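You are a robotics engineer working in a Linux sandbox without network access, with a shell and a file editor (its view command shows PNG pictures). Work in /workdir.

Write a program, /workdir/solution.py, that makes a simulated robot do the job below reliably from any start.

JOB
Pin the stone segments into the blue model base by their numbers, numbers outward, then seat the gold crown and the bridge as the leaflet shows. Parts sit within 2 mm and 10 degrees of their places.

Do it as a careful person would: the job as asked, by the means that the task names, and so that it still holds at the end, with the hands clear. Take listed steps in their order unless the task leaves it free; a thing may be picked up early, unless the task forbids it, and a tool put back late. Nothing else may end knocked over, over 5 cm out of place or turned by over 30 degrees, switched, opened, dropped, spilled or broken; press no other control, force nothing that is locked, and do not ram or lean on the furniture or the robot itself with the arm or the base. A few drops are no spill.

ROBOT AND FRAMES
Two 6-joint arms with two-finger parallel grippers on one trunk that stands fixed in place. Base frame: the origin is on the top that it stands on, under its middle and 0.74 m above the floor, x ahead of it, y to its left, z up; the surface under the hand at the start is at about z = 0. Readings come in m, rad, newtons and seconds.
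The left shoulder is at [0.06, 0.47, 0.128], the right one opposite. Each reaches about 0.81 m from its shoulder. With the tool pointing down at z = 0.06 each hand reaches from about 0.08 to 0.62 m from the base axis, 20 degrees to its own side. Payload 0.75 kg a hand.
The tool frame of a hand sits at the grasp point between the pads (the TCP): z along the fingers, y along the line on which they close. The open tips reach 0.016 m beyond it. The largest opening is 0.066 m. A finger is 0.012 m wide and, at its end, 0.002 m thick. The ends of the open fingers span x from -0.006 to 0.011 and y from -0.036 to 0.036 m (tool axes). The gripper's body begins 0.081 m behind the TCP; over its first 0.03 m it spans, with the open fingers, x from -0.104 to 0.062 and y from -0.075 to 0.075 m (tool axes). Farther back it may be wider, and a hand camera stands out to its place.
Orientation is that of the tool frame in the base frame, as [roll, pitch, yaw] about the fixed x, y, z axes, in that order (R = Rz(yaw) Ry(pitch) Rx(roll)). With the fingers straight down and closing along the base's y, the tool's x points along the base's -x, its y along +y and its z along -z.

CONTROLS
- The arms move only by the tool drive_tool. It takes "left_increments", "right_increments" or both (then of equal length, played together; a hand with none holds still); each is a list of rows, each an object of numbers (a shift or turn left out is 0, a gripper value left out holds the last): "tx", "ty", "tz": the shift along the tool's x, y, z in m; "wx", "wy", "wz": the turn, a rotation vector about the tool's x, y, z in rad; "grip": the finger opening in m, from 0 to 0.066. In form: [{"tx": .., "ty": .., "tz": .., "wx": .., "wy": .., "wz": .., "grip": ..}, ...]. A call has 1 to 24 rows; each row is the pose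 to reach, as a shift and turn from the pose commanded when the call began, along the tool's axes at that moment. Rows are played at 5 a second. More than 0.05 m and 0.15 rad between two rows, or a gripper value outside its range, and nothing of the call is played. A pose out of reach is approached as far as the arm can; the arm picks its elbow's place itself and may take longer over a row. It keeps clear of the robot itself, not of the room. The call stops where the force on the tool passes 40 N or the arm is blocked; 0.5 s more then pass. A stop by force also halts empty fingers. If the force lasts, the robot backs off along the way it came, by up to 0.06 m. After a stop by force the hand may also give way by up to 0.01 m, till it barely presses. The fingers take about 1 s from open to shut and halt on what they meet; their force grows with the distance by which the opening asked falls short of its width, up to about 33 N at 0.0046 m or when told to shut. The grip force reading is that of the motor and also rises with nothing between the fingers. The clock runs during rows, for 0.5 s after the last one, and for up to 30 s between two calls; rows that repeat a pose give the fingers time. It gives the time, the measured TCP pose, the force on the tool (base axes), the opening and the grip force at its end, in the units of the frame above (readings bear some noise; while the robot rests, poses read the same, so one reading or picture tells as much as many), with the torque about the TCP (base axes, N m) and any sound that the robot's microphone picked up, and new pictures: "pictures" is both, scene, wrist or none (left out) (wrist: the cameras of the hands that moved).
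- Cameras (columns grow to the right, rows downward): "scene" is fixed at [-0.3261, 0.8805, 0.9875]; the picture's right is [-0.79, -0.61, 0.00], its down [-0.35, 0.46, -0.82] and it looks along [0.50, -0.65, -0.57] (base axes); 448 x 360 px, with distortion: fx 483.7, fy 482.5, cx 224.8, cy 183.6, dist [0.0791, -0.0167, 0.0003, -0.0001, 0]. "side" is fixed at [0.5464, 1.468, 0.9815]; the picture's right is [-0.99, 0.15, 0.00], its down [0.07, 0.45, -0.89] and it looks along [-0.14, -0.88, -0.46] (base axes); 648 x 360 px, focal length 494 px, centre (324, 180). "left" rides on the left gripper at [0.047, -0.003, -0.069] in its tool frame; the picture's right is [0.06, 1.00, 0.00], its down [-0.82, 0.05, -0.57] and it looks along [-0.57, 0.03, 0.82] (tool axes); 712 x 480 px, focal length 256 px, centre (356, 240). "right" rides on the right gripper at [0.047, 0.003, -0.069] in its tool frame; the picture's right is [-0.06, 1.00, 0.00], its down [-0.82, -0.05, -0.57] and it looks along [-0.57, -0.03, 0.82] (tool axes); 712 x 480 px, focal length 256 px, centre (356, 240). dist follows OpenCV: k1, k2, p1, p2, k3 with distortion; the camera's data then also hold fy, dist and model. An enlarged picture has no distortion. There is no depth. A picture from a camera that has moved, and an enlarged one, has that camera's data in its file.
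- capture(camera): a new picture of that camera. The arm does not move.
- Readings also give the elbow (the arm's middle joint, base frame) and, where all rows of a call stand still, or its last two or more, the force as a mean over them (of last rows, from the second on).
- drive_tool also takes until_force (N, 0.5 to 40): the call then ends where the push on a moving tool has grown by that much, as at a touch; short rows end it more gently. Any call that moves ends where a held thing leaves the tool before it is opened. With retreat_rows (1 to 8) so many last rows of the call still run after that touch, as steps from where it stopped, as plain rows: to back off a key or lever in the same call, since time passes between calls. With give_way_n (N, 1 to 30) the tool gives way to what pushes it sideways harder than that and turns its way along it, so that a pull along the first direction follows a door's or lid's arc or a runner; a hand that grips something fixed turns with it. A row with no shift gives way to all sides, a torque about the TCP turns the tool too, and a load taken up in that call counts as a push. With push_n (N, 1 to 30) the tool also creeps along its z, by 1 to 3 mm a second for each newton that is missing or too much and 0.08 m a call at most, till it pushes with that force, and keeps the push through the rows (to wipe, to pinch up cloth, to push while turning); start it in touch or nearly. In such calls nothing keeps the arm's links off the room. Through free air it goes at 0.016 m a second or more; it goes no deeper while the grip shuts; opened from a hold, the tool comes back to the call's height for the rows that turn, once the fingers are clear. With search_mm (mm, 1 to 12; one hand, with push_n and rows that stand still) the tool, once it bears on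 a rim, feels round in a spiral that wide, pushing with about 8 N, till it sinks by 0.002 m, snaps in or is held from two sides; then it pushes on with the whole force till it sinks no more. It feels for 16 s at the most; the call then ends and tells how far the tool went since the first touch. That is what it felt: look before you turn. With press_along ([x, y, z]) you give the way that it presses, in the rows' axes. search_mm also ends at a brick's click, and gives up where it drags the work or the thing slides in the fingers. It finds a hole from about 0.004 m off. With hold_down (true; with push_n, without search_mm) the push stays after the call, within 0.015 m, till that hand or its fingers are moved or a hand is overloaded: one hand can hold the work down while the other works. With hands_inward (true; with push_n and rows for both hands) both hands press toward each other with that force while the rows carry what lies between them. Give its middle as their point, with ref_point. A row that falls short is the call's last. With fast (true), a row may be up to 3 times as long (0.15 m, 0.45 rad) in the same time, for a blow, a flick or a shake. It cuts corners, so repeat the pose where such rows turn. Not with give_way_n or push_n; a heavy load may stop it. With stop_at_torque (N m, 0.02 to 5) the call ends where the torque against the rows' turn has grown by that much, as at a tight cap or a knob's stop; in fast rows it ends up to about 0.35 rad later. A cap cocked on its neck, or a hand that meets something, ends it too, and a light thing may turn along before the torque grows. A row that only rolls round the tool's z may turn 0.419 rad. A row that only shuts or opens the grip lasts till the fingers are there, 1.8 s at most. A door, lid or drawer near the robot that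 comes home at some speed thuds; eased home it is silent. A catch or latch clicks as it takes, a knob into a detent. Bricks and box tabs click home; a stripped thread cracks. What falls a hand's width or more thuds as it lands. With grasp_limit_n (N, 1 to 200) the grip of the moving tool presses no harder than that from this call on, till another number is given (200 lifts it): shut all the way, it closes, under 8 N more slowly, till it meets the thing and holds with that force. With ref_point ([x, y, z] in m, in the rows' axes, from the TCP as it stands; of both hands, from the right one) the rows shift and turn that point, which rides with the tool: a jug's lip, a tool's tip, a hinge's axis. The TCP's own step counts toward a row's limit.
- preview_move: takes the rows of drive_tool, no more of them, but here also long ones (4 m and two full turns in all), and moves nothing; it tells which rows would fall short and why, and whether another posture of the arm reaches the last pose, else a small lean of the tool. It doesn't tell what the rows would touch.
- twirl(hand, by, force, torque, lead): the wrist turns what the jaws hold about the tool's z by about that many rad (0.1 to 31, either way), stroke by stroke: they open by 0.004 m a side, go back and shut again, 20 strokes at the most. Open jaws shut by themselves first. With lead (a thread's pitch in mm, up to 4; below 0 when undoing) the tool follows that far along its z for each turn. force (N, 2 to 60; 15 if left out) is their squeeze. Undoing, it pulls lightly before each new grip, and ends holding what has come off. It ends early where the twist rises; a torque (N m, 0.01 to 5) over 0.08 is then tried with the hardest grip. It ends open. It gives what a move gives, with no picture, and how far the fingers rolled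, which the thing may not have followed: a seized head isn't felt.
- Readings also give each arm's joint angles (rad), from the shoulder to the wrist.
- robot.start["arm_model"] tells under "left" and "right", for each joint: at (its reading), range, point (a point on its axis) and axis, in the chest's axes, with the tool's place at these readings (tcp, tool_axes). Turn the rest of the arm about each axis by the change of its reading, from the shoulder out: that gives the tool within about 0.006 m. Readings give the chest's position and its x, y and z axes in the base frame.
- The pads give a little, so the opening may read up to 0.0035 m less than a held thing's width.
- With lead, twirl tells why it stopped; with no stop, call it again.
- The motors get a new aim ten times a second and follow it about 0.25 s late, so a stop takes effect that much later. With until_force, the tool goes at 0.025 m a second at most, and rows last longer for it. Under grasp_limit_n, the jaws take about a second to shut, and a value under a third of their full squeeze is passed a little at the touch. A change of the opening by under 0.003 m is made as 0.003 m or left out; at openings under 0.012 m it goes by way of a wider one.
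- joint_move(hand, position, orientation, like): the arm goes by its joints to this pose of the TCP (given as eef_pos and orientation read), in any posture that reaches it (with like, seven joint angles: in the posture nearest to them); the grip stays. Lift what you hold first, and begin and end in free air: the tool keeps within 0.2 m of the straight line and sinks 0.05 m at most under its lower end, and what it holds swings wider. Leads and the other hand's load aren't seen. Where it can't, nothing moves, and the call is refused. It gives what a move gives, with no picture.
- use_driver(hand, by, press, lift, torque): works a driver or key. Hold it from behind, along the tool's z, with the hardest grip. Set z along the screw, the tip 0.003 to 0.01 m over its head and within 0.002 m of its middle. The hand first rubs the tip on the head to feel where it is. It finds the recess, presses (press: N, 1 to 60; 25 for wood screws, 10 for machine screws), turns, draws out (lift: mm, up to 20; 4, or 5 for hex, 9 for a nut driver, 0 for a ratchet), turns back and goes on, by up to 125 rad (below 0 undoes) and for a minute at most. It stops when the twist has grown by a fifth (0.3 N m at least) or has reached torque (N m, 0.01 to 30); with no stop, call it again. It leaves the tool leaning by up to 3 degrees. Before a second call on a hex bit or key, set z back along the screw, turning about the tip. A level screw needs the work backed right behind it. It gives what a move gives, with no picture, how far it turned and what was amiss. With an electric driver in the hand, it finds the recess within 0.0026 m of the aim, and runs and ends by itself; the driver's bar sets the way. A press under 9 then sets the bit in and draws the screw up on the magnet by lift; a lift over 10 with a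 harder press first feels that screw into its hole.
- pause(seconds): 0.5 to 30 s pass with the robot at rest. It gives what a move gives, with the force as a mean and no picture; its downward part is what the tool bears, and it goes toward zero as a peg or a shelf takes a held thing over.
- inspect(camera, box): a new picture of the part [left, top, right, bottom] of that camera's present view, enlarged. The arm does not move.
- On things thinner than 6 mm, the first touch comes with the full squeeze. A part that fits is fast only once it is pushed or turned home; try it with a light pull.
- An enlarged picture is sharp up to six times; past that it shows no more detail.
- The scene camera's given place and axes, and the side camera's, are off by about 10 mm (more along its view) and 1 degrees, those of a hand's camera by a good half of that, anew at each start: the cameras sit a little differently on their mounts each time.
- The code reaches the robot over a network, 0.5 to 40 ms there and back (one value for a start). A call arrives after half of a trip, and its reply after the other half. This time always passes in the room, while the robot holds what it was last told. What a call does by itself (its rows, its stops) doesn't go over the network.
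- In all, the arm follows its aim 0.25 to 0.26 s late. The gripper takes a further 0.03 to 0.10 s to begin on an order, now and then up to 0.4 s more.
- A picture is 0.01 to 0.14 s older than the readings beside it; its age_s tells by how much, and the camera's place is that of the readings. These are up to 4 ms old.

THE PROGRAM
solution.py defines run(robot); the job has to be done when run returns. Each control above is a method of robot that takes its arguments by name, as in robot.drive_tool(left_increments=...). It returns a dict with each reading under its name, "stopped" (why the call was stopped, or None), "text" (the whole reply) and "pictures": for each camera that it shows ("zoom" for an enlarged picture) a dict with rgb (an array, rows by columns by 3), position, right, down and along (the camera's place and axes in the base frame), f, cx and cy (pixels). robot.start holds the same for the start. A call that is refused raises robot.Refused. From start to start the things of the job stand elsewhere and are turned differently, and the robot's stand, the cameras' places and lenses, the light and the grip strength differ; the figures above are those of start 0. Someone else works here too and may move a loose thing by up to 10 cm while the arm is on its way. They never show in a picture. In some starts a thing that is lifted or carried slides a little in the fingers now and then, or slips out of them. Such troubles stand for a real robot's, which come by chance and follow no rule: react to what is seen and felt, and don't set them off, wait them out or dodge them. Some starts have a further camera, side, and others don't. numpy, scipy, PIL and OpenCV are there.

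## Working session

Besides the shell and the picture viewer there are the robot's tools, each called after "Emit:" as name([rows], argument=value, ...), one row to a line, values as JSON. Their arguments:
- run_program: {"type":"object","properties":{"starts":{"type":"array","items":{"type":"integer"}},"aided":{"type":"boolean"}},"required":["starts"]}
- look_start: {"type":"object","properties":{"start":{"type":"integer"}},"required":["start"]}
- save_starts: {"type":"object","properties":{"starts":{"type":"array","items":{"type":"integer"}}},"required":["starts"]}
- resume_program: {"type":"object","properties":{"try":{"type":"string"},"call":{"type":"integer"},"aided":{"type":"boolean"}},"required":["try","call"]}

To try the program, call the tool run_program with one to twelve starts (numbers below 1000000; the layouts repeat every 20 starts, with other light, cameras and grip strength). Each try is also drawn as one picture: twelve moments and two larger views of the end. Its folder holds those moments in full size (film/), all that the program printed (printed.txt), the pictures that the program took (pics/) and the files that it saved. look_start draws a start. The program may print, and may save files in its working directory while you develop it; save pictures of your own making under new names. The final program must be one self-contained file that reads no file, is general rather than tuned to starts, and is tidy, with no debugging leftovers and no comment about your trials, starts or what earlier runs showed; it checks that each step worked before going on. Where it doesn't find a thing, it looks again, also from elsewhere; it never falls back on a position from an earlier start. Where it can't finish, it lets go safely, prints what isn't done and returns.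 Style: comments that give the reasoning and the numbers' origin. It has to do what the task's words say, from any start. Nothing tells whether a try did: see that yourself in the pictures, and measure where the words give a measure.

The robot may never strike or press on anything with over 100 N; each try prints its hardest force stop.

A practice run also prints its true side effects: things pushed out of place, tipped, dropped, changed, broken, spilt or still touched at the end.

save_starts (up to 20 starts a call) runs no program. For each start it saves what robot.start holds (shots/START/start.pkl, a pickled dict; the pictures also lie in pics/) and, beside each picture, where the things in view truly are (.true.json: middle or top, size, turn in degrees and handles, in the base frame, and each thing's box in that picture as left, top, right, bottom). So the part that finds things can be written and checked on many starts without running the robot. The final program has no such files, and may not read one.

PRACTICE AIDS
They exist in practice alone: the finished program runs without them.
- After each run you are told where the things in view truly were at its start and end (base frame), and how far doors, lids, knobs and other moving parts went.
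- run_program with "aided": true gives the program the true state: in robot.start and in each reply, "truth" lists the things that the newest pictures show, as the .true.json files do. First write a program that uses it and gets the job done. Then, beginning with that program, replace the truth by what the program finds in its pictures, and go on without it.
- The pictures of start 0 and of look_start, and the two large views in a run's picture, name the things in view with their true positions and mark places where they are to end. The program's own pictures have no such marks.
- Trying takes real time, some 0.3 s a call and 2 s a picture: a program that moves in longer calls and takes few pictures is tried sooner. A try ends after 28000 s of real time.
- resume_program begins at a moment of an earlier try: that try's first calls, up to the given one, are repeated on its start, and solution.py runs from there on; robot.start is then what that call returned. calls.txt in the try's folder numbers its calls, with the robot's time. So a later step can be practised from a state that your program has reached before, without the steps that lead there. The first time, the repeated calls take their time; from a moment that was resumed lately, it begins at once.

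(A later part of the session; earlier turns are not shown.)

Emit:
run_program(starts=[2,9,11,12,13,14,15,16,17,18,19], aided=true)

```text
start 2: the program ran to its end; ended at 1108 s after 859 calls; force stops 0; side effects: none; picture: runs/027_start2/film.png
truly, at the start (base frame, m): blue model base middle [0.317, -0.273, 0.015], turned -98.0 degrees; molar segment middle [0.197, -0.326, 0.004], turned 171.0 degrees; crown die middle [0.342, -0.399, 0.005], turned 41.0 degrees; three-tooth segment middle [0.292, -0.011, 0.011], turned -63.0 degrees; left incisor segment middle [0.205, -0.291, 0.018], turned -55.0 degrees; right incisor segment middle [0.138, -0.275, 0.018], turned -175.0 degrees; canine segment middle [0.39, -0.398, 0.018], turned -146.0 degrees; premolar die middle [0.085, -0.111, 0.003], turned 60.0 degrees; gap segment middle [0.081, -0.34, 0.005], turned 79.0 degrees; bridge die middle [0.224, -0.206, 0.005], turned 164.0 degrees; gold crown middle [0.338, -0.033, 0.026], turned -79.0 degrees; porcelain bridge middle [0.348, -0.081, 0.026], turned -79.0 degrees; incisal pin middle [0.44, 0.462, 0.049], turned -90.0 degrees; green upper model middle [0.343, 0.455, 0.014], turned -90.0 degrees; post rack middle [0.439, 0.51, 0.012], turned -90.0 degrees; white mounting plate middle [0.349, 0.55, 0.015], turned -90.0 degrees
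truly, at the end (base frame, m): blue model base middle [0.317, -0.273, 0.015], turned -98.0 degrees; molar segment middle [0.336, -0.249, 0.036], turned 177.0 degrees; crown die middle [0.326, -0.249, 0.035], turned -177.0 degrees; three-tooth segment middle [0.31, -0.252, 0.037], turned -157.0 degrees; left incisor segment middle [0.296, -0.262, 0.037], turned -120.0 degrees; right incisor segment middle [0.294, -0.277, 0.037], turned -79.0 degrees; canine segment middle [0.301, -0.289, 0.037], turned -41.0 degrees; premolar die middle [0.311, -0.295, 0.035], turned -28.0 degrees; gap segment middle [0.319, -0.299, 0.032], turned -19.0 degrees; bridge die middle [0.328, -0.301, 0.035], turned -12.0 degrees; gold crown middle [0.326, -0.249, 0.05], turned 3.0 degrees; porcelain bridge middle [0.32, -0.299, 0.05], turned -19.0 degrees; incisal pin middle [0.44, 0.462, 0.049], turned -90.0 degrees; green upper model middle [0.343, 0.455, 0.014], turned -90.0 degrees; post rack middle [0.439, 0.51, 0.012], turned -90.0 degrees; white mounting plate middle [0.349, 0.55, 0.015], turned -90.0 degrees
11 checked; 0 troubles

start 9: the program ran to its end; ended at 1024 s after 770 calls; force stops 0; side effects: none; picture: runs/027_start9/film.png
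truly, at the start (base frame, m): blue model base middle [0.301, -0.218, 0.015], turned -88.0 degrees; molar segment middle [0.427, -0.362, 0.004], turned 9.0 degrees; crown die middle [0.197, -0.211, 0.005], turned 87.0 degrees; three-tooth segment middle [0.312, -0.081, 0.018], turned 117.0 degrees; left incisor segment middle [0.195, -0.046, 0.018], turned -166.0 degrees; right incisor segment middle [0.224, -0.305, 0.018], turned -177.0 degrees; canine segment middle [0.395, -0.284, 0.018], turned -26.0 degrees; premolar die middle [0.37, -0.13, 0.003], turned -82.0 degrees; gap segment middle [0.182, -0.413, 0.005], turned -151.0 degrees; bridge die middle [0.403, -0.216, 0.005], turned -40.0 degrees; gold crown middle [0.404, -0.002, 0.026], turned -108.0 degrees; porcelain bridge middle [0.389, -0.049, 0.026], turned -108.0 degrees; incisal pin middle [0.44, 0.512, 0.049], turned -90.0 degrees; green upper model middle [0.343, 0.505, 0.014], turned -90.0 degrees; post rack middle [0.439, 0.56, 0.012], turned -90.0 degrees; articulator frame middle [0.307, 0.375, 0.011], turned -90.0 degrees
truly, at the end (base frame, m): blue model base middle [0.301, -0.218, 0.015], turned -88.0 degrees; molar segment middle [0.316, -0.191, 0.036], turned -174.0 degrees; crown die middle [0.306, -0.192, 0.035], turned -168.0 degrees; three-tooth segment middle [0.291, -0.199, 0.037], turned -153.0 degrees; left incisor segment middle [0.279, -0.211, 0.037], turned -110.0 degrees; right incisor segment middle [0.279, -0.226, 0.037], turned -69.0 degrees; canine segment middle [0.288, -0.236, 0.037], turned -32.0 degrees; premolar die middle [0.298, -0.241, 0.035], turned -18.0 degrees; gap segment middle [0.307, -0.243, 0.032], turned -9.0 degrees; bridge die middle [0.317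, -0.244, 0.035], turned -2.0 degrees; gold crown middle [0.306, -0.192, 0.05], turned -166.0 degrees; porcelain bridge middle [0.309, -0.243, 0.05], turned -9.0 degrees; incisal pin middle [0.44, 0.512, 0.049], turned -90.0 degrees; green upper model middle [0.343, 0.505, 0.014], turned -90.0 degrees; die rack middle [0.266, -0.395, 0.009], turned -90.0 degrees; post rack middle [0.439, 0.56, 0.012], turned -90.0 degrees
11 checked; 0 troubles

start 11: the program ran to its end; ended at 1168 s after 935 calls; force stops 0; side effects: none; picture: runs/027_start11/film.png
truly, at the start (base frame, m): blue model base middle [0.327, -0.259, 0.015], turned -65.0 degrees; molar segment middle [0.193, -0.436, 0.004], turned 151.0 degrees; crown die middle [0.358, -0.436, 0.005], turned -86.0 degrees; three-tooth segment middle [0.199, -0.095, 0.018], turned -108.0 degrees; left incisor segment middle [0.156, -0.2, 0.018], turned -78.0 degrees; right incisor segment middle [0.152, -0.345, 0.018], turned 37.0 degrees; canine segment middle [0.218, -0.392, 0.018], turned -87.0 degrees; premolar die middle [0.212, -0.189, 0.003], turned 12.0 degrees; gap segment middle [0.107, -0.325, 0.005], turned 68.0 degrees; bridge die middle [0.156, -0.018, 0.005], turned -43.0 degrees; gold crown middle [0.404, -0.041, 0.026], turned -68.0 degrees; porcelain bridge middle [0.422, -0.087, 0.026], turned -68.0 degrees; incisal pin middle [0.44, 0.462, 0.049], turned -90.0 degrees; green upper model middle [0.343, 0.455, 0.014], turned -90.0 degrees; post rack middle [0.439, 0.51, 0.012], turned -90.0 degrees; white mounting plate middle [0.349, 0.55, 0.015], turned -90.0 degrees
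truly, at the end (base frame, m): blue model base middle [0.327, -0.259, 0.015], turned -65.0 degrees; molar segment middle [0.329, -0.229, 0.036], turned -151.0 degrees; crown die middle [0.321, -0.234, 0.035], turned -144.0 degrees; three-tooth segment middle [0.31, -0.246, 0.037], turned -127.0 degrees; left incisor segment middle [0.304, -0.262, 0.037], turned -87.0 degrees; right incisor segment middle [0.309, -0.275, 0.037], turned -45.0 degrees; canine segment middle [0.322, -0.281, 0.037], turned -8.0 degrees; premolar die middle [0.334, -0.282, 0.035], turned 5.0 degrees; gap segment middle [0.342, -0.28, 0.032], turned 14.0 degrees; bridge die middle [0.352, -0.277, 0.035], turned 21.0 degrees; gold crown middle [0.321, -0.234, 0.05], turned -144.0 degrees; porcelain bridge middle [0.343, -0.28, 0.05], turned 14.0 degrees; incisal pin middle [0.44, 0.462, 0.049], turned -90.0 degrees; green upper model middle [0.343, 0.455, 0.014], turned -90.0 degrees; post rack middle [0.439, 0.51, 0.012], turned -90.0 degrees; white mounting plate middle [0.349, 0.55, 0.015], turned -90.0 degrees
11 checked; 2 troubles

start 12: the program ran to its end; ended at 1126 s after 886 calls; force stops 0; side effects: none; picture: runs/027_start12/film.png
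truly, at the start (base frame, m): blue model base middle [0.249, -0.21, 0.015], turned -90.0 degrees; molar segment middle [0.286, -0.294, 0.004], turned -100.0 degrees; crown die middle [0.297, -0.383, 0.005], turned 111.0 degrees; three-tooth segment middle [0.085, 0.014, 0.018], turned 45.0 degrees; left incisor segment middle [0.022, -0.173, 0.018], turned 82.0 degrees; right incisor segment middle [0.15, -0.296, 0.018], turned 165.0 degrees; canine segment middle [0.28, -0.331, 0.018], turned 104.0 degrees; premolar die middle [0.464, -0.093, 0.003], turned -175.0 degrees; gap segment middle [0.099, -0.306, 0.005], turned -26.0 degrees; bridge die middle [0.35, -0.247, 0.005], turned 26.0 degrees; gold crown middle [0.314, 0.027, 0.026], turned -82.0 degrees; porcelain bridge middle [0.321, -0.022, 0.026], turned -82.0 degrees; incisal pin middle [0.39, 0.512, 0.049], turned -90.0 degrees; post rack middle [0.389, 0.56, 0.012], turned -90.0 degrees; green upper model middle [0.293, 0.505, 0.014], turned -90.0 degrees; leaflet middle [0.558, 0.375, 0.133], turned -90.0 degrees
truly, at the end (base frame, m): blue model base middle [0.249, -0.21, 0.015], turned -90.0 degrees; molar segment middle [0.265, -0.183, 0.036], turned -176.0 degrees; crown die middle [0.255, -0.184, 0.035], turned -169.0 degrees; three-tooth segment middle [0.24, -0.19, 0.037], turned -153.0 degrees; left incisor segment middle [0.227, -0.202, 0.037], turned -112.0 degrees; right incisor segment middle [0.227, -0.217, 0.037], turned -70.0 degrees; canine segment middle [0.236, -0.227, 0.037], turned -33.0 degrees; premolar die middle [0.464, -0.093, 0.003], turned -175.0 degrees; gap segment middle [0.254, -0.235, 0.032], turned -11.0 degrees; bridge die middle [0.264, -0.237, 0.035], turned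 -4.0 degrees; gold crown middle [0.255, -0.184, 0.05], turned -170.0 degrees; porcelain bridge middle [0.321, -0.022, 0.026], turned -82.0 degrees; incisal pin middle [0.39, 0.512, 0.049], turned -90.0 degrees; post rack middle [0.389, 0.56, 0.012], turned -90.0 degrees; green upper model middle [0.293, 0.505, 0.014], turned -90.0 degrees; leaflet middle [0.558, 0.375, 0.133], turned -90.0 degrees
9 checked; 10 troubles

start 13: the program ran to its end; ended at 1413 s after 1086 calls; force stops 0; side effects: none; picture: runs/027_start13/film.png
truly, at the start (base frame, m): blue model base middle [0.265, -0.248, 0.015], turned 96.0 degrees; molar segment middle [0.14, -0.339, 0.004], turned 31.0 degrees; crown die middle [0.249, -0.578, 0.005], turned -167.0 degrees; three-tooth segment middle [0.179, -0.02, 0.018], turned -83.0 degrees; left incisor segment middle [0.151, -0.168, 0.018], turned -88.0 degrees; right incisor segment middle [0.342, -0.391, 0.018], turned -171.0 degrees; canine segment middle [0.366, -0.436, 0.018], turned -62.0 degrees; premolar die middle [0.378, 0.016, 0.003], turned 124.0 degrees; gap segment middle [0.277, -0.543, 0.005], turned 78.0 degrees; bridge die middle [0.104, -0.062, 0.005], turned -76.0 degrees; gold crown middle [0.358, -0.066, 0.026], turned -113.0 degrees; porcelain bridge middle [0.339, -0.112, 0.026], turned -113.0 degrees; incisal pin middle [0.44, 0.462, 0.049], turned -90.0 degrees; green upper model middle [0.343, 0.455, 0.014], turned -90.0 degrees; post rack middle [0.439, 0.51, 0.012], turned -90.0 degrees; die rack middle [0.269, -0.445, 0.009], turned -90.0 degrees
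truly, at the end (base frame, m): blue model base middle [0.265, -0.248, 0.015], turned 96.0 degrees; molar segment middle [0.252, -0.276, 0.036], turned 10.0 degrees; crown die middle [0.262, -0.274, 0.035], turned 17.0 degrees; three-tooth segment middle [0.276, -0.267, 0.037], turned 36.0 degrees; left incisor segment middle [0.287, -0.253, 0.037], turned 75.0 degrees; right incisor segment middle [0.286, -0.239, 0.037], turned 115.0 degrees; canine segment middle [0.277, -0.229, 0.037], turned 153.0 degrees; premolar die middle [0.266, -0.225, 0.035], turned 166.0 degrees; gap segment middle [0.257, -0.224, 0.032], turned 175.0 degrees; bridge die middle [0.247, -0.224, 0.035], turned -178.0 degrees; gold crown middle [0.262, -0.274, 0.05], turned -163.0 degrees; porcelain bridge middle [0.256, -0.224, 0.05], turned 175.0 degrees; incisal pin middle [0.44, 0.462, 0.049], turned -90.0 degrees; green upper model middle [0.343, 0.455, 0.014], turned -90.0 degrees; die rack middle [0.269, -0.445, 0.009], turned -90.0 degrees; post rack middle [0.439, 0.51, 0.012], turned -90.0 degrees
11 checked; 5 troubles

start 14: the program ran to its end; ended at 1513 s after 1171 calls; force stops 0; side effects: none; picture: runs/027_start14/film.png
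truly, at the start (base frame, m): blue model base middle [0.261, -0.221, 0.015], turned 170.0 degrees; molar segment middle [0.077, -0.239, 0.004], turned -35.0 degrees; three-tooth segment middle [0.127, -0.004, 0.018], turned -142.0 degrees; left incisor segment middle [0.371, -0.25, 0.018], turned -28.0 degrees; right incisor segment middle [0.22, -0.361, 0.008], turned -134.0 degrees; canine segment middle [0.188, -0.433, 0.018], turned 168.0 degrees; premolar die middle [0.42, -0.258, 0.003], turned 108.0 degrees; gap segment middle [0.203, -0.322, 0.005], turned -160.0 degrees; bridge die middle [0.297, 0.017, 0.005], turned 151.0 degrees; gold crown middle [0.382, -0.07, 0.026], turned -87.0 degrees; porcelain bridge middle [0.385, -0.119, 0.026], turned -87.0 degrees; incisal pin middle [0.39, 0.512, 0.049], turned -90.0 degrees; post rack middle [0.389, 0.56, 0.012], turned -90.0 degrees; green upper model middle [0.293, 0.505, 0.014], turned -90.0 degrees; leaflet middle [0.558, 0.375, 0.133], turned -90.0 degrees; articulator frame middle [0.257, 0.375, 0.011], turned -90.0 degrees
truly, at the end (base frame, m): blue model base middle [0.261, -0.221, 0.015], turned 170.0 degrees; molar segment middle [0.285, -0.241, 0.036], turned 84.0 degrees; crown die middle [0.285, -0.231, 0.035], turned 90.0 degrees; three-tooth segment middle [0.282, -0.215, 0.037], turned 107.0 degrees; left incisor segment middle [0.273, -0.201, 0.037], turned 148.0 degrees; right incisor segment middle [0.259, -0.198, 0.037], turned -171.0 degrees; canine segment middle [0.246, -0.205, 0.037], turned -134.0 degrees; premolar die middle [0.239, -0.214, 0.035], turned -119.0 degrees; gap segment middle [0.236, -0.222, 0.032], turned -111.0 degrees; bridge die middle [0.233, -0.231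, 0.035], turned -104.0 degrees; gold crown middle [0.286, -0.231, 0.05], turned -90.0 degrees; porcelain bridge middle [0.235, -0.223, 0.05], turned -111.0 degrees; incisal pin middle [0.39, 0.512, 0.049], turned -90.0 degrees; die rack middle [0.271, -0.405, 0.009], turned -93.0 degrees; post rack middle [0.389, 0.56, 0.012], turned -90.0 degrees; green upper model middle [0.293, 0.505, 0.014], turned -90.0 degrees
11 checked; 5 troubles

start 15: the program ran to its end; ended at 1013 s after 798 calls; force stops 0; side effects: none; picture: runs/027_start15/film.png
truly, at the start (base frame, m): blue model base middle [0.232, -0.218, 0.015], turned -180.0 degrees; molar segment middle [0.146, -0.32, 0.004], turned 96.0 degrees; crown die middle [0.064, -0.221, 0.005], turned 4.0 degrees; three-tooth segment middle [0.113, 0.053, 0.018], turned -38.0 degrees; left incisor segment middle [0.297, 0.005, 0.018], turned 124.0 degrees; right incisor segment middle [0.303, -0.33, 0.018], turned -145.0 degrees; canine segment middle [0.285, -0.466, 0.018], turned -148.0 degrees; premolar die middle [0.129, -0.155, 0.003], turned 4.0 degrees; gap segment middle [0.156, -0.359, 0.005], turned 174.0 degrees; bridge die middle [0.347, 0.001, 0.005], turned -166.0 degrees; gold crown middle [0.327, -0.065, 0.026], turned -65.0 degrees; porcelain bridge middle [0.348, -0.11, 0.026], turned -65.0 degrees; incisal pin middle [0.39, 0.512, 0.049], turned -90.0 degrees; leaflet middle [0.558, 0.375, 0.133], turned -90.0 degrees; die rack middle [0.219, -0.395, 0.009], turned -90.0 degrees; post rack middle [0.389, 0.56, 0.012], turned -90.0 degrees
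truly, at the end (base frame, m): blue model base middle [0.232, -0.218, 0.015], turned -180.0 degrees; molar segment middle [0.259, -0.234, 0.036], turned 93.0 degrees; crown die middle [0.257, -0.224, 0.035], turned 101.0 degrees; three-tooth segment middle [0.251, -0.208, 0.037], turned 118.0 degrees; left incisor segment middle [0.239, -0.196, 0.037], turned 158.0 degrees; right incisor segment middle [0.225, -0.196, 0.037], turned -161.0 degrees; canine segment middle [0.214, -0.204, 0.037], turned -123.0 degrees; premolar die middle [0.209, -0.215, 0.035], turned -109.0 degrees; gap segment middle [0.207, -0.223, 0.032], turned -101.0 degrees; bridge die middle [0.205, -0.233, 0.035], turned -94.0 degrees; gold crown middle [0.257, -0.224, 0.05], turned -79.0 degrees; porcelain bridge middle [0.207, -0.224, 0.05], turned -101.0 degrees; incisal pin middle [0.39, 0.512, 0.049], turned -90.0 degrees; die rack middle [0.217, -0.395, 0.009], turned -88.0 degrees; crown stand middle [0.338, -0.091, 0.013], turned -64.0 degrees; leaflet middle [0.558, 0.375, 0.133], turned -90.0 degrees
11 checked; 0 troubles

start 16: the program ran to its end; ended at 906 s after 693 calls; force stops 0; side effects: none; picture: runs/027_start16/film.png
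truly, at the start (base frame, m): blue model base middle [0.293, -0.216, 0.015], turned 177.0 degrees; molar segment middle [0.193, -0.236, 0.004], turned -179.0 degrees; crown die middle [0.38, -0.399, 0.005], turned 3.0 degrees; three-tooth segment middle [0.147, 0.005, 0.018], turned -1.0 degrees; left incisor segment middle [0.12, -0.083, 0.018], turned 107.0 degrees; right incisor segment middle [0.094, -0.174, 0.018], turned 123.0 degrees; canine segment middle [0.267, -0.308, 0.018], turned 175.0 degrees; premolar die middle [0.399, -0.222, 0.003], turned 66.0 degrees; gap segment middle [0.147, -0.332, 0.005], turned 69.0 degrees; bridge die middle [0.274, 0.062, 0.005], turned -147.0 degrees; gold crown middle [0.355, 0.009, 0.026], turned -114.0 degrees; porcelain bridge middle [0.335, -0.036, 0.026], turned -114.0 degrees; incisal pin middle [0.39, 0.512, 0.049], turned -90.0 degrees; post rack middle [0.389, 0.56, 0.012], turned -90.0 degrees; green upper model middle [0.293, 0.505, 0.014], turned -90.0 degrees; leaflet middle [0.558, 0.375, 0.133], turned -90.0 degrees
truly, at the end (base frame, m): blue model base middle [0.293, -0.216, 0.015], turned 177.0 degrees; molar segment middle [0.319, -0.233, 0.036], turned 91.0 degrees; crown die middle [0.318, -0.223, 0.035], turned 98.0 degrees; three-tooth segment middle [0.313, -0.207, 0.037], turned 114.0 degrees; left incisor segment middle [0.302, -0.195, 0.037], turned 155.0 degrees; right incisor segment middle [0.287, -0.194, 0.037], turned -163.0 degrees; canine segment middle [0.276, -0.202, 0.037], turned -127.0 degrees; premolar die middle [0.27, -0.212, 0.035], turned -113.0 degrees; gap segment middle [0.267, -0.22, 0.032], turned -104.0 degrees; bridge die middle [0.266, -0.23, 0.035], turned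 -97.0 degrees; gold crown middle [0.318, -0.223, 0.05], turned -81.0 degrees; porcelain bridge middle [0.268, -0.221, 0.05], turned -104.0 degrees; incisal pin middle [0.39, 0.512, 0.049], turned -90.0 degrees; post rack middle [0.389, 0.56, 0.012], turned -90.0 degrees; green upper model middle [0.293, 0.505, 0.014], turned -90.0 degrees; leaflet middle [0.558, 0.375, 0.133], turned -90.0 degrees
11 checked; 0 troubles

start 17: the program ran to its end; ended at 970 s after 714 calls; force stops 0; side effects: none; picture: runs/027_start17/film.png
truly, at the start (base frame, m): blue model base middle [0.232, -0.194, 0.015], turned -89.0 degrees; molar segment middle [0.174, -0.285, 0.004], turned 109.0 degrees; crown die middle [0.373, -0.282, 0.005], turned 24.0 degrees; three-tooth segment middle [0.228, 0.084, 0.018], turned 7.0 degrees; left incisor segment middle [0.138, -0.101, 0.018], turned 61.0 degrees; right incisor segment middle [0.104, -0.306, 0.018], turned 115.0 degrees; canine segment middle [0.122, -0.269, 0.018], turned 1.0 degrees; premolar die middle [0.273, -0.096, 0.003], turned -154.0 degrees; gap segment middle [0.059, -0.224, 0.005], turned -143.0 degrees; bridge die middle [0.277, -0.404, 0.005], turned -57.0 degrees; gold crown middle [0.356, -0.005, 0.026], turned -83.0 degrees; porcelain bridge middle [0.362, -0.054, 0.026], turned -83.0 degrees; incisal pin middle [0.39, 0.512, 0.049], turned -90.0 degrees; post rack middle [0.389, 0.56, 0.012], turned -90.0 degrees; leaflet middle [0.558, 0.375, 0.133], turned -90.0 degrees; green upper model middle [0.293, 0.505, 0.014], turned -90.0 degrees
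truly, at the end (base frame, m): blue model base middle [0.232, -0.194, 0.015], turned -89.0 degrees; molar segment middle [0.248, -0.167, 0.036], turned -175.0 degrees; crown die middle [0.238, -0.168, 0.035], turned -168.0 degrees; three-tooth segment middle [0.222, -0.174, 0.037], turned -152.0 degrees; left incisor segment middle [0.21, -0.187, 0.037], turned -111.0 degrees; right incisor segment middle [0.211, -0.201, 0.037], turned -70.0 degrees; canine segment middle [0.22, -0.212, 0.037], turned -33.0 degrees; premolar die middle [0.23, -0.217, 0.035], turned -18.0 degrees; gap segment middle [0.238, -0.219, 0.032], turned -10.0 degrees; bridge die middle [0.248, -0.22, 0.035], turned -3.0 degrees; gold crown middle [0.238, -0.168, 0.05], turned -168.0 degrees; porcelain bridge middle [0.24, -0.218, 0.05], turned -10.0 degrees; incisal pin middle [0.39, 0.512, 0.049], turned -90.0 degrees; post rack middle [0.389, 0.56, 0.012], turned -90.0 degrees; die rack middle [0.219, -0.395, 0.009], turned -90.0 degrees; leaflet middle [0.558, 0.375, 0.133], turned -90.0 degrees
11 checked; 0 troubles

start 18: the program ran to its end; ended at 1047 s after 798 calls; force stops 0; side effects: none; picture: runs/027_start18/film.png
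truly, at the start (base frame, m): blue model base middle [0.31, -0.197, 0.015], turned -81.0 degrees; molar segment middle [0.208, -0.271, 0.004], turned -8.0 degrees; crown die middle [0.404, -0.492, 0.005], turned 171.0 degrees; three-tooth segment middle [0.22, 0.018, 0.018], turned -155.0 degrees; left incisor segment middle [0.169, -0.196, 0.018], turned 109.0 degrees; right incisor segment middle [0.415, -0.278, 0.018], turned -124.0 degrees; canine segment middle [0.408, -0.341, 0.018], turned 125.0 degrees; premolar die middle [0.216, -0.183, 0.003], turned -49.0 degrees; gap segment middle [0.194, -0.361, 0.005], turned -22.0 degrees; bridge die middle [0.231, 0.106, 0.008], turned 77.0 degrees; gold crown middle [0.352, 0.012, 0.026], turned -72.0 degrees; porcelain bridge middle [0.368, -0.035, 0.026], turned -72.0 degrees; die rack middle [0.269, -0.035, 0.009], turned -90.0 degrees; crown stand middle [0.361, -0.015, 0.013], turned -72.0 degrees; purple bite record middle [0.218, 0.15, 0.004], turned -96.0 degrees; upper arm middle [0.376, 0.16, 0.008], turned -90.0 degrees
truly, at the end (base frame, m): blue model base middle [0.31, -0.197, 0.015], turned -81.0 degrees; molar segment middle [0.322, -0.168, 0.036], turned -167.0 degrees; crown die middle [0.312, -0.172, 0.035], turned -160.0 degrees; three-tooth segment middle [0.298, -0.179, 0.037], turned -141.0 degrees; left incisor segment middle [0.288, -0.193, 0.037], turned -102.0 degrees; right incisor segment middle [0.29, -0.207, 0.037], turned -61.0 degrees; canine segment middle [0.3, -0.217, 0.037], turned -24.0 degrees; premolar die middle [0.311, -0.221, 0.035], turned -11.0 degrees; gap segment middle [0.319, -0.222, 0.032], turned -2.0 degrees; bridge die middle [0.33, -0.221, 0.035],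 turned 5.0 degrees; gold crown middle [0.312, -0.171, 0.05], turned 20.0 degrees; porcelain bridge middle [0.321, -0.221, 0.05], turned -2.0 degrees; die rack middle [0.266, -0.395, 0.009], turned -89.0 degrees; articulator frame middle [0.307, 0.375, 0.011], turned -90.0 degrees; incisal pin middle [0.44, 0.512, 0.049], turned -90.0 degrees; green upper model middle [0.343, 0.505, 0.014], turned -90.0 degrees
11 checked; 1 troubles

start 19: the program ran to its end; ended at 1004 s after 743 calls; force stops 0; side effects: none; picture: runs/027_start19/film.png
truly, at the start (base frame, m): blue model base middle [0.257, -0.192, 0.015], turned -175.0 degrees; molar segment middle [0.233, -0.289, 0.004], turned 99.0 degrees; crown die middle [0.417, -0.329, 0.005], turned -122.0 degrees; three-tooth segment middle [0.219, 0.023, 0.018], turned -128.0 degrees; left incisor segment middle [0.106, -0.175, 0.018], turned -143.0 degrees; right incisor segment middle [0.33, -0.331, 0.018], turned -176.0 degrees; canine segment middle [0.353, -0.474, 0.018], turned 11.0 degrees; premolar die middle [0.4, 0.065, 0.003], turned -72.0 degrees; gap segment middle [0.116, -0.249, 0.005], turned -4.0 degrees; bridge die middle [0.141, -0.31, 0.005], turned 175.0 degrees; gold crown middle [0.344, -0.011, 0.026], turned -57.0 degrees; porcelain bridge middle [0.372, -0.052, 0.026], turned -57.0 degrees; incisal pin middle [0.44, 0.512, 0.049], turned -90.0 degrees; green upper model middle [0.343, 0.505, 0.014], turned -90.0 degrees; die rack middle [0.269, -0.395, 0.009], turned -90.0 degrees; post rack middle [0.439, 0.56, 0.012], turned -90.0 degrees
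truly, at the end (base frame, m): blue model base middle [0.257, -0.192, 0.015], turned -175.0 degrees; molar segment middle [0.285, -0.205, 0.036], turned 100.0 degrees; crown die middle [0.282, -0.195, 0.035], turned 106.0 degrees; three-tooth segment middle [0.275, -0.18, 0.037], turned 127.0 degrees; left incisor segment middle [0.262, -0.169, 0.037], turned 164.0 degrees; right incisor segment middle [0.248, -0.17, 0.037], turned -154.0 degrees; canine segment middle [0.238, -0.18, 0.037], turned -118.0 degrees; premolar die middle [0.233, -0.191, 0.035], turned -104.0 degrees; gap segment middle [0.232, -0.199, 0.032], turned -96.0 degrees; bridge die middle [0.232, -0.209, 0.035], turned -89.0 degrees; gold crown middle [0.283, -0.195, 0.05], turned -73.0 degrees; porcelain bridge middle [0.232, -0.201, 0.05], turned -95.0 degrees; die rack middle [0.266, -0.396, 0.009], turned -90.0 degrees; incisal pin middle [0.44, 0.512, 0.049], turned -90.0 degrees; green upper model middle [0.343, 0.505, 0.014], turned -90.0 degrees; die rack middle [0.269, -0.035, 0.009], turned -90.0 degrees
11 checked; 0 troubles
```

```bash
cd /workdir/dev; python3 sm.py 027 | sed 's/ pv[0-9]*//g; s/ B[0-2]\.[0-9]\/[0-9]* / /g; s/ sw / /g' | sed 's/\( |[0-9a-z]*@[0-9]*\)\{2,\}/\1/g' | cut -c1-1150
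```

```text
027_start2: S(2,1,10) |1@112 T4.3/77 |2@173 R5.4/55x4 |3@248 T4.2/78 [262 p67 NOWAY slid in the fingers] T3.9/77~1/0 |7@405 T9.9/90 T9.9/90~2/0 T9.9/90 T10.0/90~1/1 R7.2/55 |8@564 T13.1/90 R5.4/55x6 |9@668 T8.0/77 R5.1/55 |final@822 END 856 1102s
027_start9: S(2,3,10) |2@155 R5.4/55x3 |3@229 B0.0/0x3 |7@363 T9.8/90 R6.7/41~1/1 |8@455 T13.0/90 R5.6/48x6 B1.0/11x2 |9@570 T8.0/78 R4.9/55x3 |final@733 END 767 1018s
027_start11: S(2,1,10) miss1 |1@110 [110 p33 T: not been found] S(2,1,1) |1@136 T5.4/115 |2@207 R5.4/55 |6@363 R4.2/25 |7@452 R7.5/55 [518 p127 T: it does not go in] S(2,1,0) miss7 |7@537 T9.4/60 R6.6/41 [585 p144 swung 0.93 (0.8 -0.2 0.3 | -1.3 -5.0 -0.4)]~1/1 |8@630 T12.7/90 R5.6/48x4 |9@752 R5.4/55x3~1/0 |bridge@858 B0.7/0x3 |final@899 END 932 1160s
027_start12: S(2,1,10) |1@107 R5.0/41 |2@168 T8.5/89 R5.5/41 |5@329 R4.4/25 B0.9/11x2 |7@438 [438 p116 T: no way to take it to it] S(2,1,0) miss7 |7@457 [457 p122 T: not been found] S(2,1,0) miss7 |7@475 [475 p128 T: not been found] S(2,1,0) miss7 |7@493 [493 p134 T: not been found] S(2,1,1) |7@518 [518 p142 T: no way to take it to it] S(2,1,1) |7@549 [549 p151 T: no way to take it to it] S(2,1,0) miss7 |7@568 [568 p157 T: not been found] S(2,1,1) |7@597 [597 p166 T: no way to take it to it] S(2,1,1) |7@624 [624 p174 T: no way to take it to it] S(2,1,1) |7@651 [651 p182 T: no way to take it to it] S(2,1,1) |8@678 R5.4/48 |9@741 R5.4/48x3 |final@856 <p237 2 m0.97 (-0.0 0.9 1.3|0.0 0.1 0.3) 0.9> END 883 1120s
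027_start13: S(2,1,10) miss2 |2@161 [161 p45 T: not been found] S(2,1,1) |2@185 T8.9/115 R5.5/47 B0.9/11x3 |3@278 [317 p83 swung 0.85 (3.4 -0.0 3.3 | -0.0 -29.2 -0.3)] [317 p83 NOWAY slid in the fingers] |7@430 T10.4/78~1/1 R7.5/55 [521 p133 T: it does not go in] S(2,1,0) miss7 |7@540 R7.4/56 [547 p141 swung 1.0 (3.0 0.0 0.1 | -0.0 -10.3 0.9)] [547 p141 NOWAY slid in the fingers] [547 p141 T: no way to take it to it] S(2,1,0) miss7 [571 p147 T: been set down for a new] S(2,1,1) |7@598 T10.1/89 R7.6/41 [682 p169 swung 0.98 (-1.0 -0.0 0.5 | -0.4 6.8 -0.1)] [682 p169 NOWAY slid in the fingers] R4.7/34 |8@736 T15.1/90 R5.6/48~1/0 [818 p200 swung 0.91 (1.3 0.1 -0.2 | 0.9 1.5 -0.4)] |9@836 <p215 9 m0.84 (0.1 0.2 0.1|0.5 0.0 -2.1) 0.0> <p217 9 m0.83 (0.4 -0.8 -0.7|0.1 -2.4 0.9) 0.0> <p219 9 m0.84 (0.2 0.2 0.7|-0.7 -1.0 -2.5) 0.0> [880 p219 T: something is no longer ] S(2,1,1) |9@905 R4.7/11 B0.8/0x2 |crown@977 B3.4/0x2 |final@1049 END 1082 1402s
027_start14: S(2,1,10) miss8 |2@146 T8.6/115 R5.4/55x3 |5@309 T13.5/115 [324 p83 T: stopped in row 4 (right] S(2,1,2) |5@361 T13.3/90 [392 p97 T: something is no longer ] S(2,1,1) |5@420 R8.3/55 [433 p106 T: stopped in row 5 (right] S(2,1,1) |5@462 R8.5/54 [476 p115 T: stopped in row 5 (right] S(2,1,1) |6@538 R4.3/25 |7@598 T10.5/77 T10.3/90 T10.1/90 T10.2/90 T10.2/89 T10.2/90 T10.1/90 T10.2/90 T10.2/90 R8.0/55x2~2/1 |8@888 R5.9/55x2~2/2 |9@950 T8.0/77~2/0 R5.1/47~1/0 B0.8/0x2 |crown@1043 [1050 p241 T: something is no longer ] S(2,1,1) |final@1135 <p268 1 m0.99 (-0.3 0.5 1.0|-0.9 -0.1 0.6) 0.93> <p270 2 m0.98 (0.2 0.9 1.0|0.8 -0.0 -0.2) 0.88> <p278 5 m0.80 (0.2 -0.2 -0.0|-0.4 -0.0 -0.0) 0.87> END 1168 1506s
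027_start15: S(2,2,10) |1@114 T4.6/115 B1.4/54x2 |2@176 T8.3/90 R5.5/47 |4@331 [348 p80 swung 0.95 (3.1 0.5 -1.1 | 0.7 -0.9 -5.9)] [348 p80 NOWAY slid in the fingers] |7@438 T10.1/90 R8.1/41 |8@531 T9.0/115~1/2 R5.4/47x3 |9@627 R5.6/47x2 |final@762 END 795 1007s
027_start16: S(2,1,11) |2@150 R5.5/47 |3@213 B0.0/0x2 |6@314 swx2 |7@349 T10.2/90 R7.8/41 |8@436 T13.7/90~2/1 R5.7/41 |9@526 R5.3/54 |final@655 END 690 900s
027_start17: S(2,1,10) |1@115 T4.6/115~1/1 |2@172 R5.8/41 B0.9/11x3 |3@248 B0.0/0x3 |7@391 T10.2/90 R8.1/41 |8@478 R6.1/41 |9@541 R5.6/48 |final@678 END 711 964s
027_start18: S(2,2,9) miss1,9 |1@107 [107 p31 T: not been found] S(2,2,2) |2@173 T8.3/89 R5.5/47 |3@262 [294 p80 swung 0.79 (-0.8 0.1 1.3 | 0.5 5.6 0.1)] |4@306 B0.9/11x2 |7@409 T9.9/90 R7.7/55x6 |8@512 R5.6/55x3 |9@579 T8.0/78 R5.0/55x6 |final@762 <p199 3 m0.77 (0.1 0.8 1.0|-0.3 1.0 1.6) 0.89> END 795 1040s
027_start19: S(2,1,10) |1@114 T4.3/77 |2@170 T8.3/89 R5.4/55x3 |7@399 T10.9/115 R8.0/41 |8@494 R5.6/55x2~2/1 |9@558 T8.3/115 R5.1/48 |final@706 <p198 7 m0.75 (0.1 0.1 0.4|-1.3 0.3 0.1) 0.93> END 740 998s
```

```bash
cd /workdir; ls dev dev/src; wc -l dev/src/*.py
```

```text
dev:
X2.pkl
base_fit.pkl
build.py
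bundle.py
cl.py
common.py
dbg.py
e1.py
e2.py
e3.py
e4.py
e5.py
e6.py
e_tmp.py
ed.py
fit_arm.py
fit_base.py
fit_base2.py
glyphs.pkl
init.pkl
lg.sh
lib.py
mont.py
mv.py
off.py
partposes.pkl
plot.py
sm.py
snap.py
snapdata.py
src
st.py
t_b.py
t_body.py
t_comb.py
t_comb2.py
t_d.py
t_fb.py
t_fing.py
t_fing2.py
t_fitcaps.py
t_fitparts.py
t_init.py
t_p8.py
t_rack.py
t_recog.py
t_survey.py
viewposes.pkl
views.pkl
vis.py
vw.py
x1.py
x2.py
x3.py
x4.py
x5.py
x6.py
x7.py
x8.py
xcommon.py
xdev.py
y1.py
y2.py
y3.py

dev/src:
a_header.py
b_geometry.py
c_solids.py
d_models.py
d_parts.py
d_robot_model.py
e_vision.py
f_colours.py
g_arm.py
h_room.py
i_calibration.py
j_survey.py
k_recognition.py
l_planning.py
m_scout.py
n_handling.py
o_job.py
    15 dev/src/a_header.py
   106 dev/src/b_geometry.py
   145 dev/src/c_solids.py
    39 dev/src/d_models.py
   133 dev/src/d_parts.py
    65 dev/src/d_robot_model.py
   172 dev/src/e_vision.py
    82 dev/src/f_colours.py
   206 dev/src/g_arm.py
   174 dev/src/h_room.py
    60 dev/src/i_calibration.py
   229 dev/src/j_survey.py
   189 dev/src/k_recognition.py
   190 dev/src/l_planning.py
   347 dev/src/m_scout.py
   260 dev/src/n_handling.py
   122 dev/src/o_job.py
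  2534 total
```

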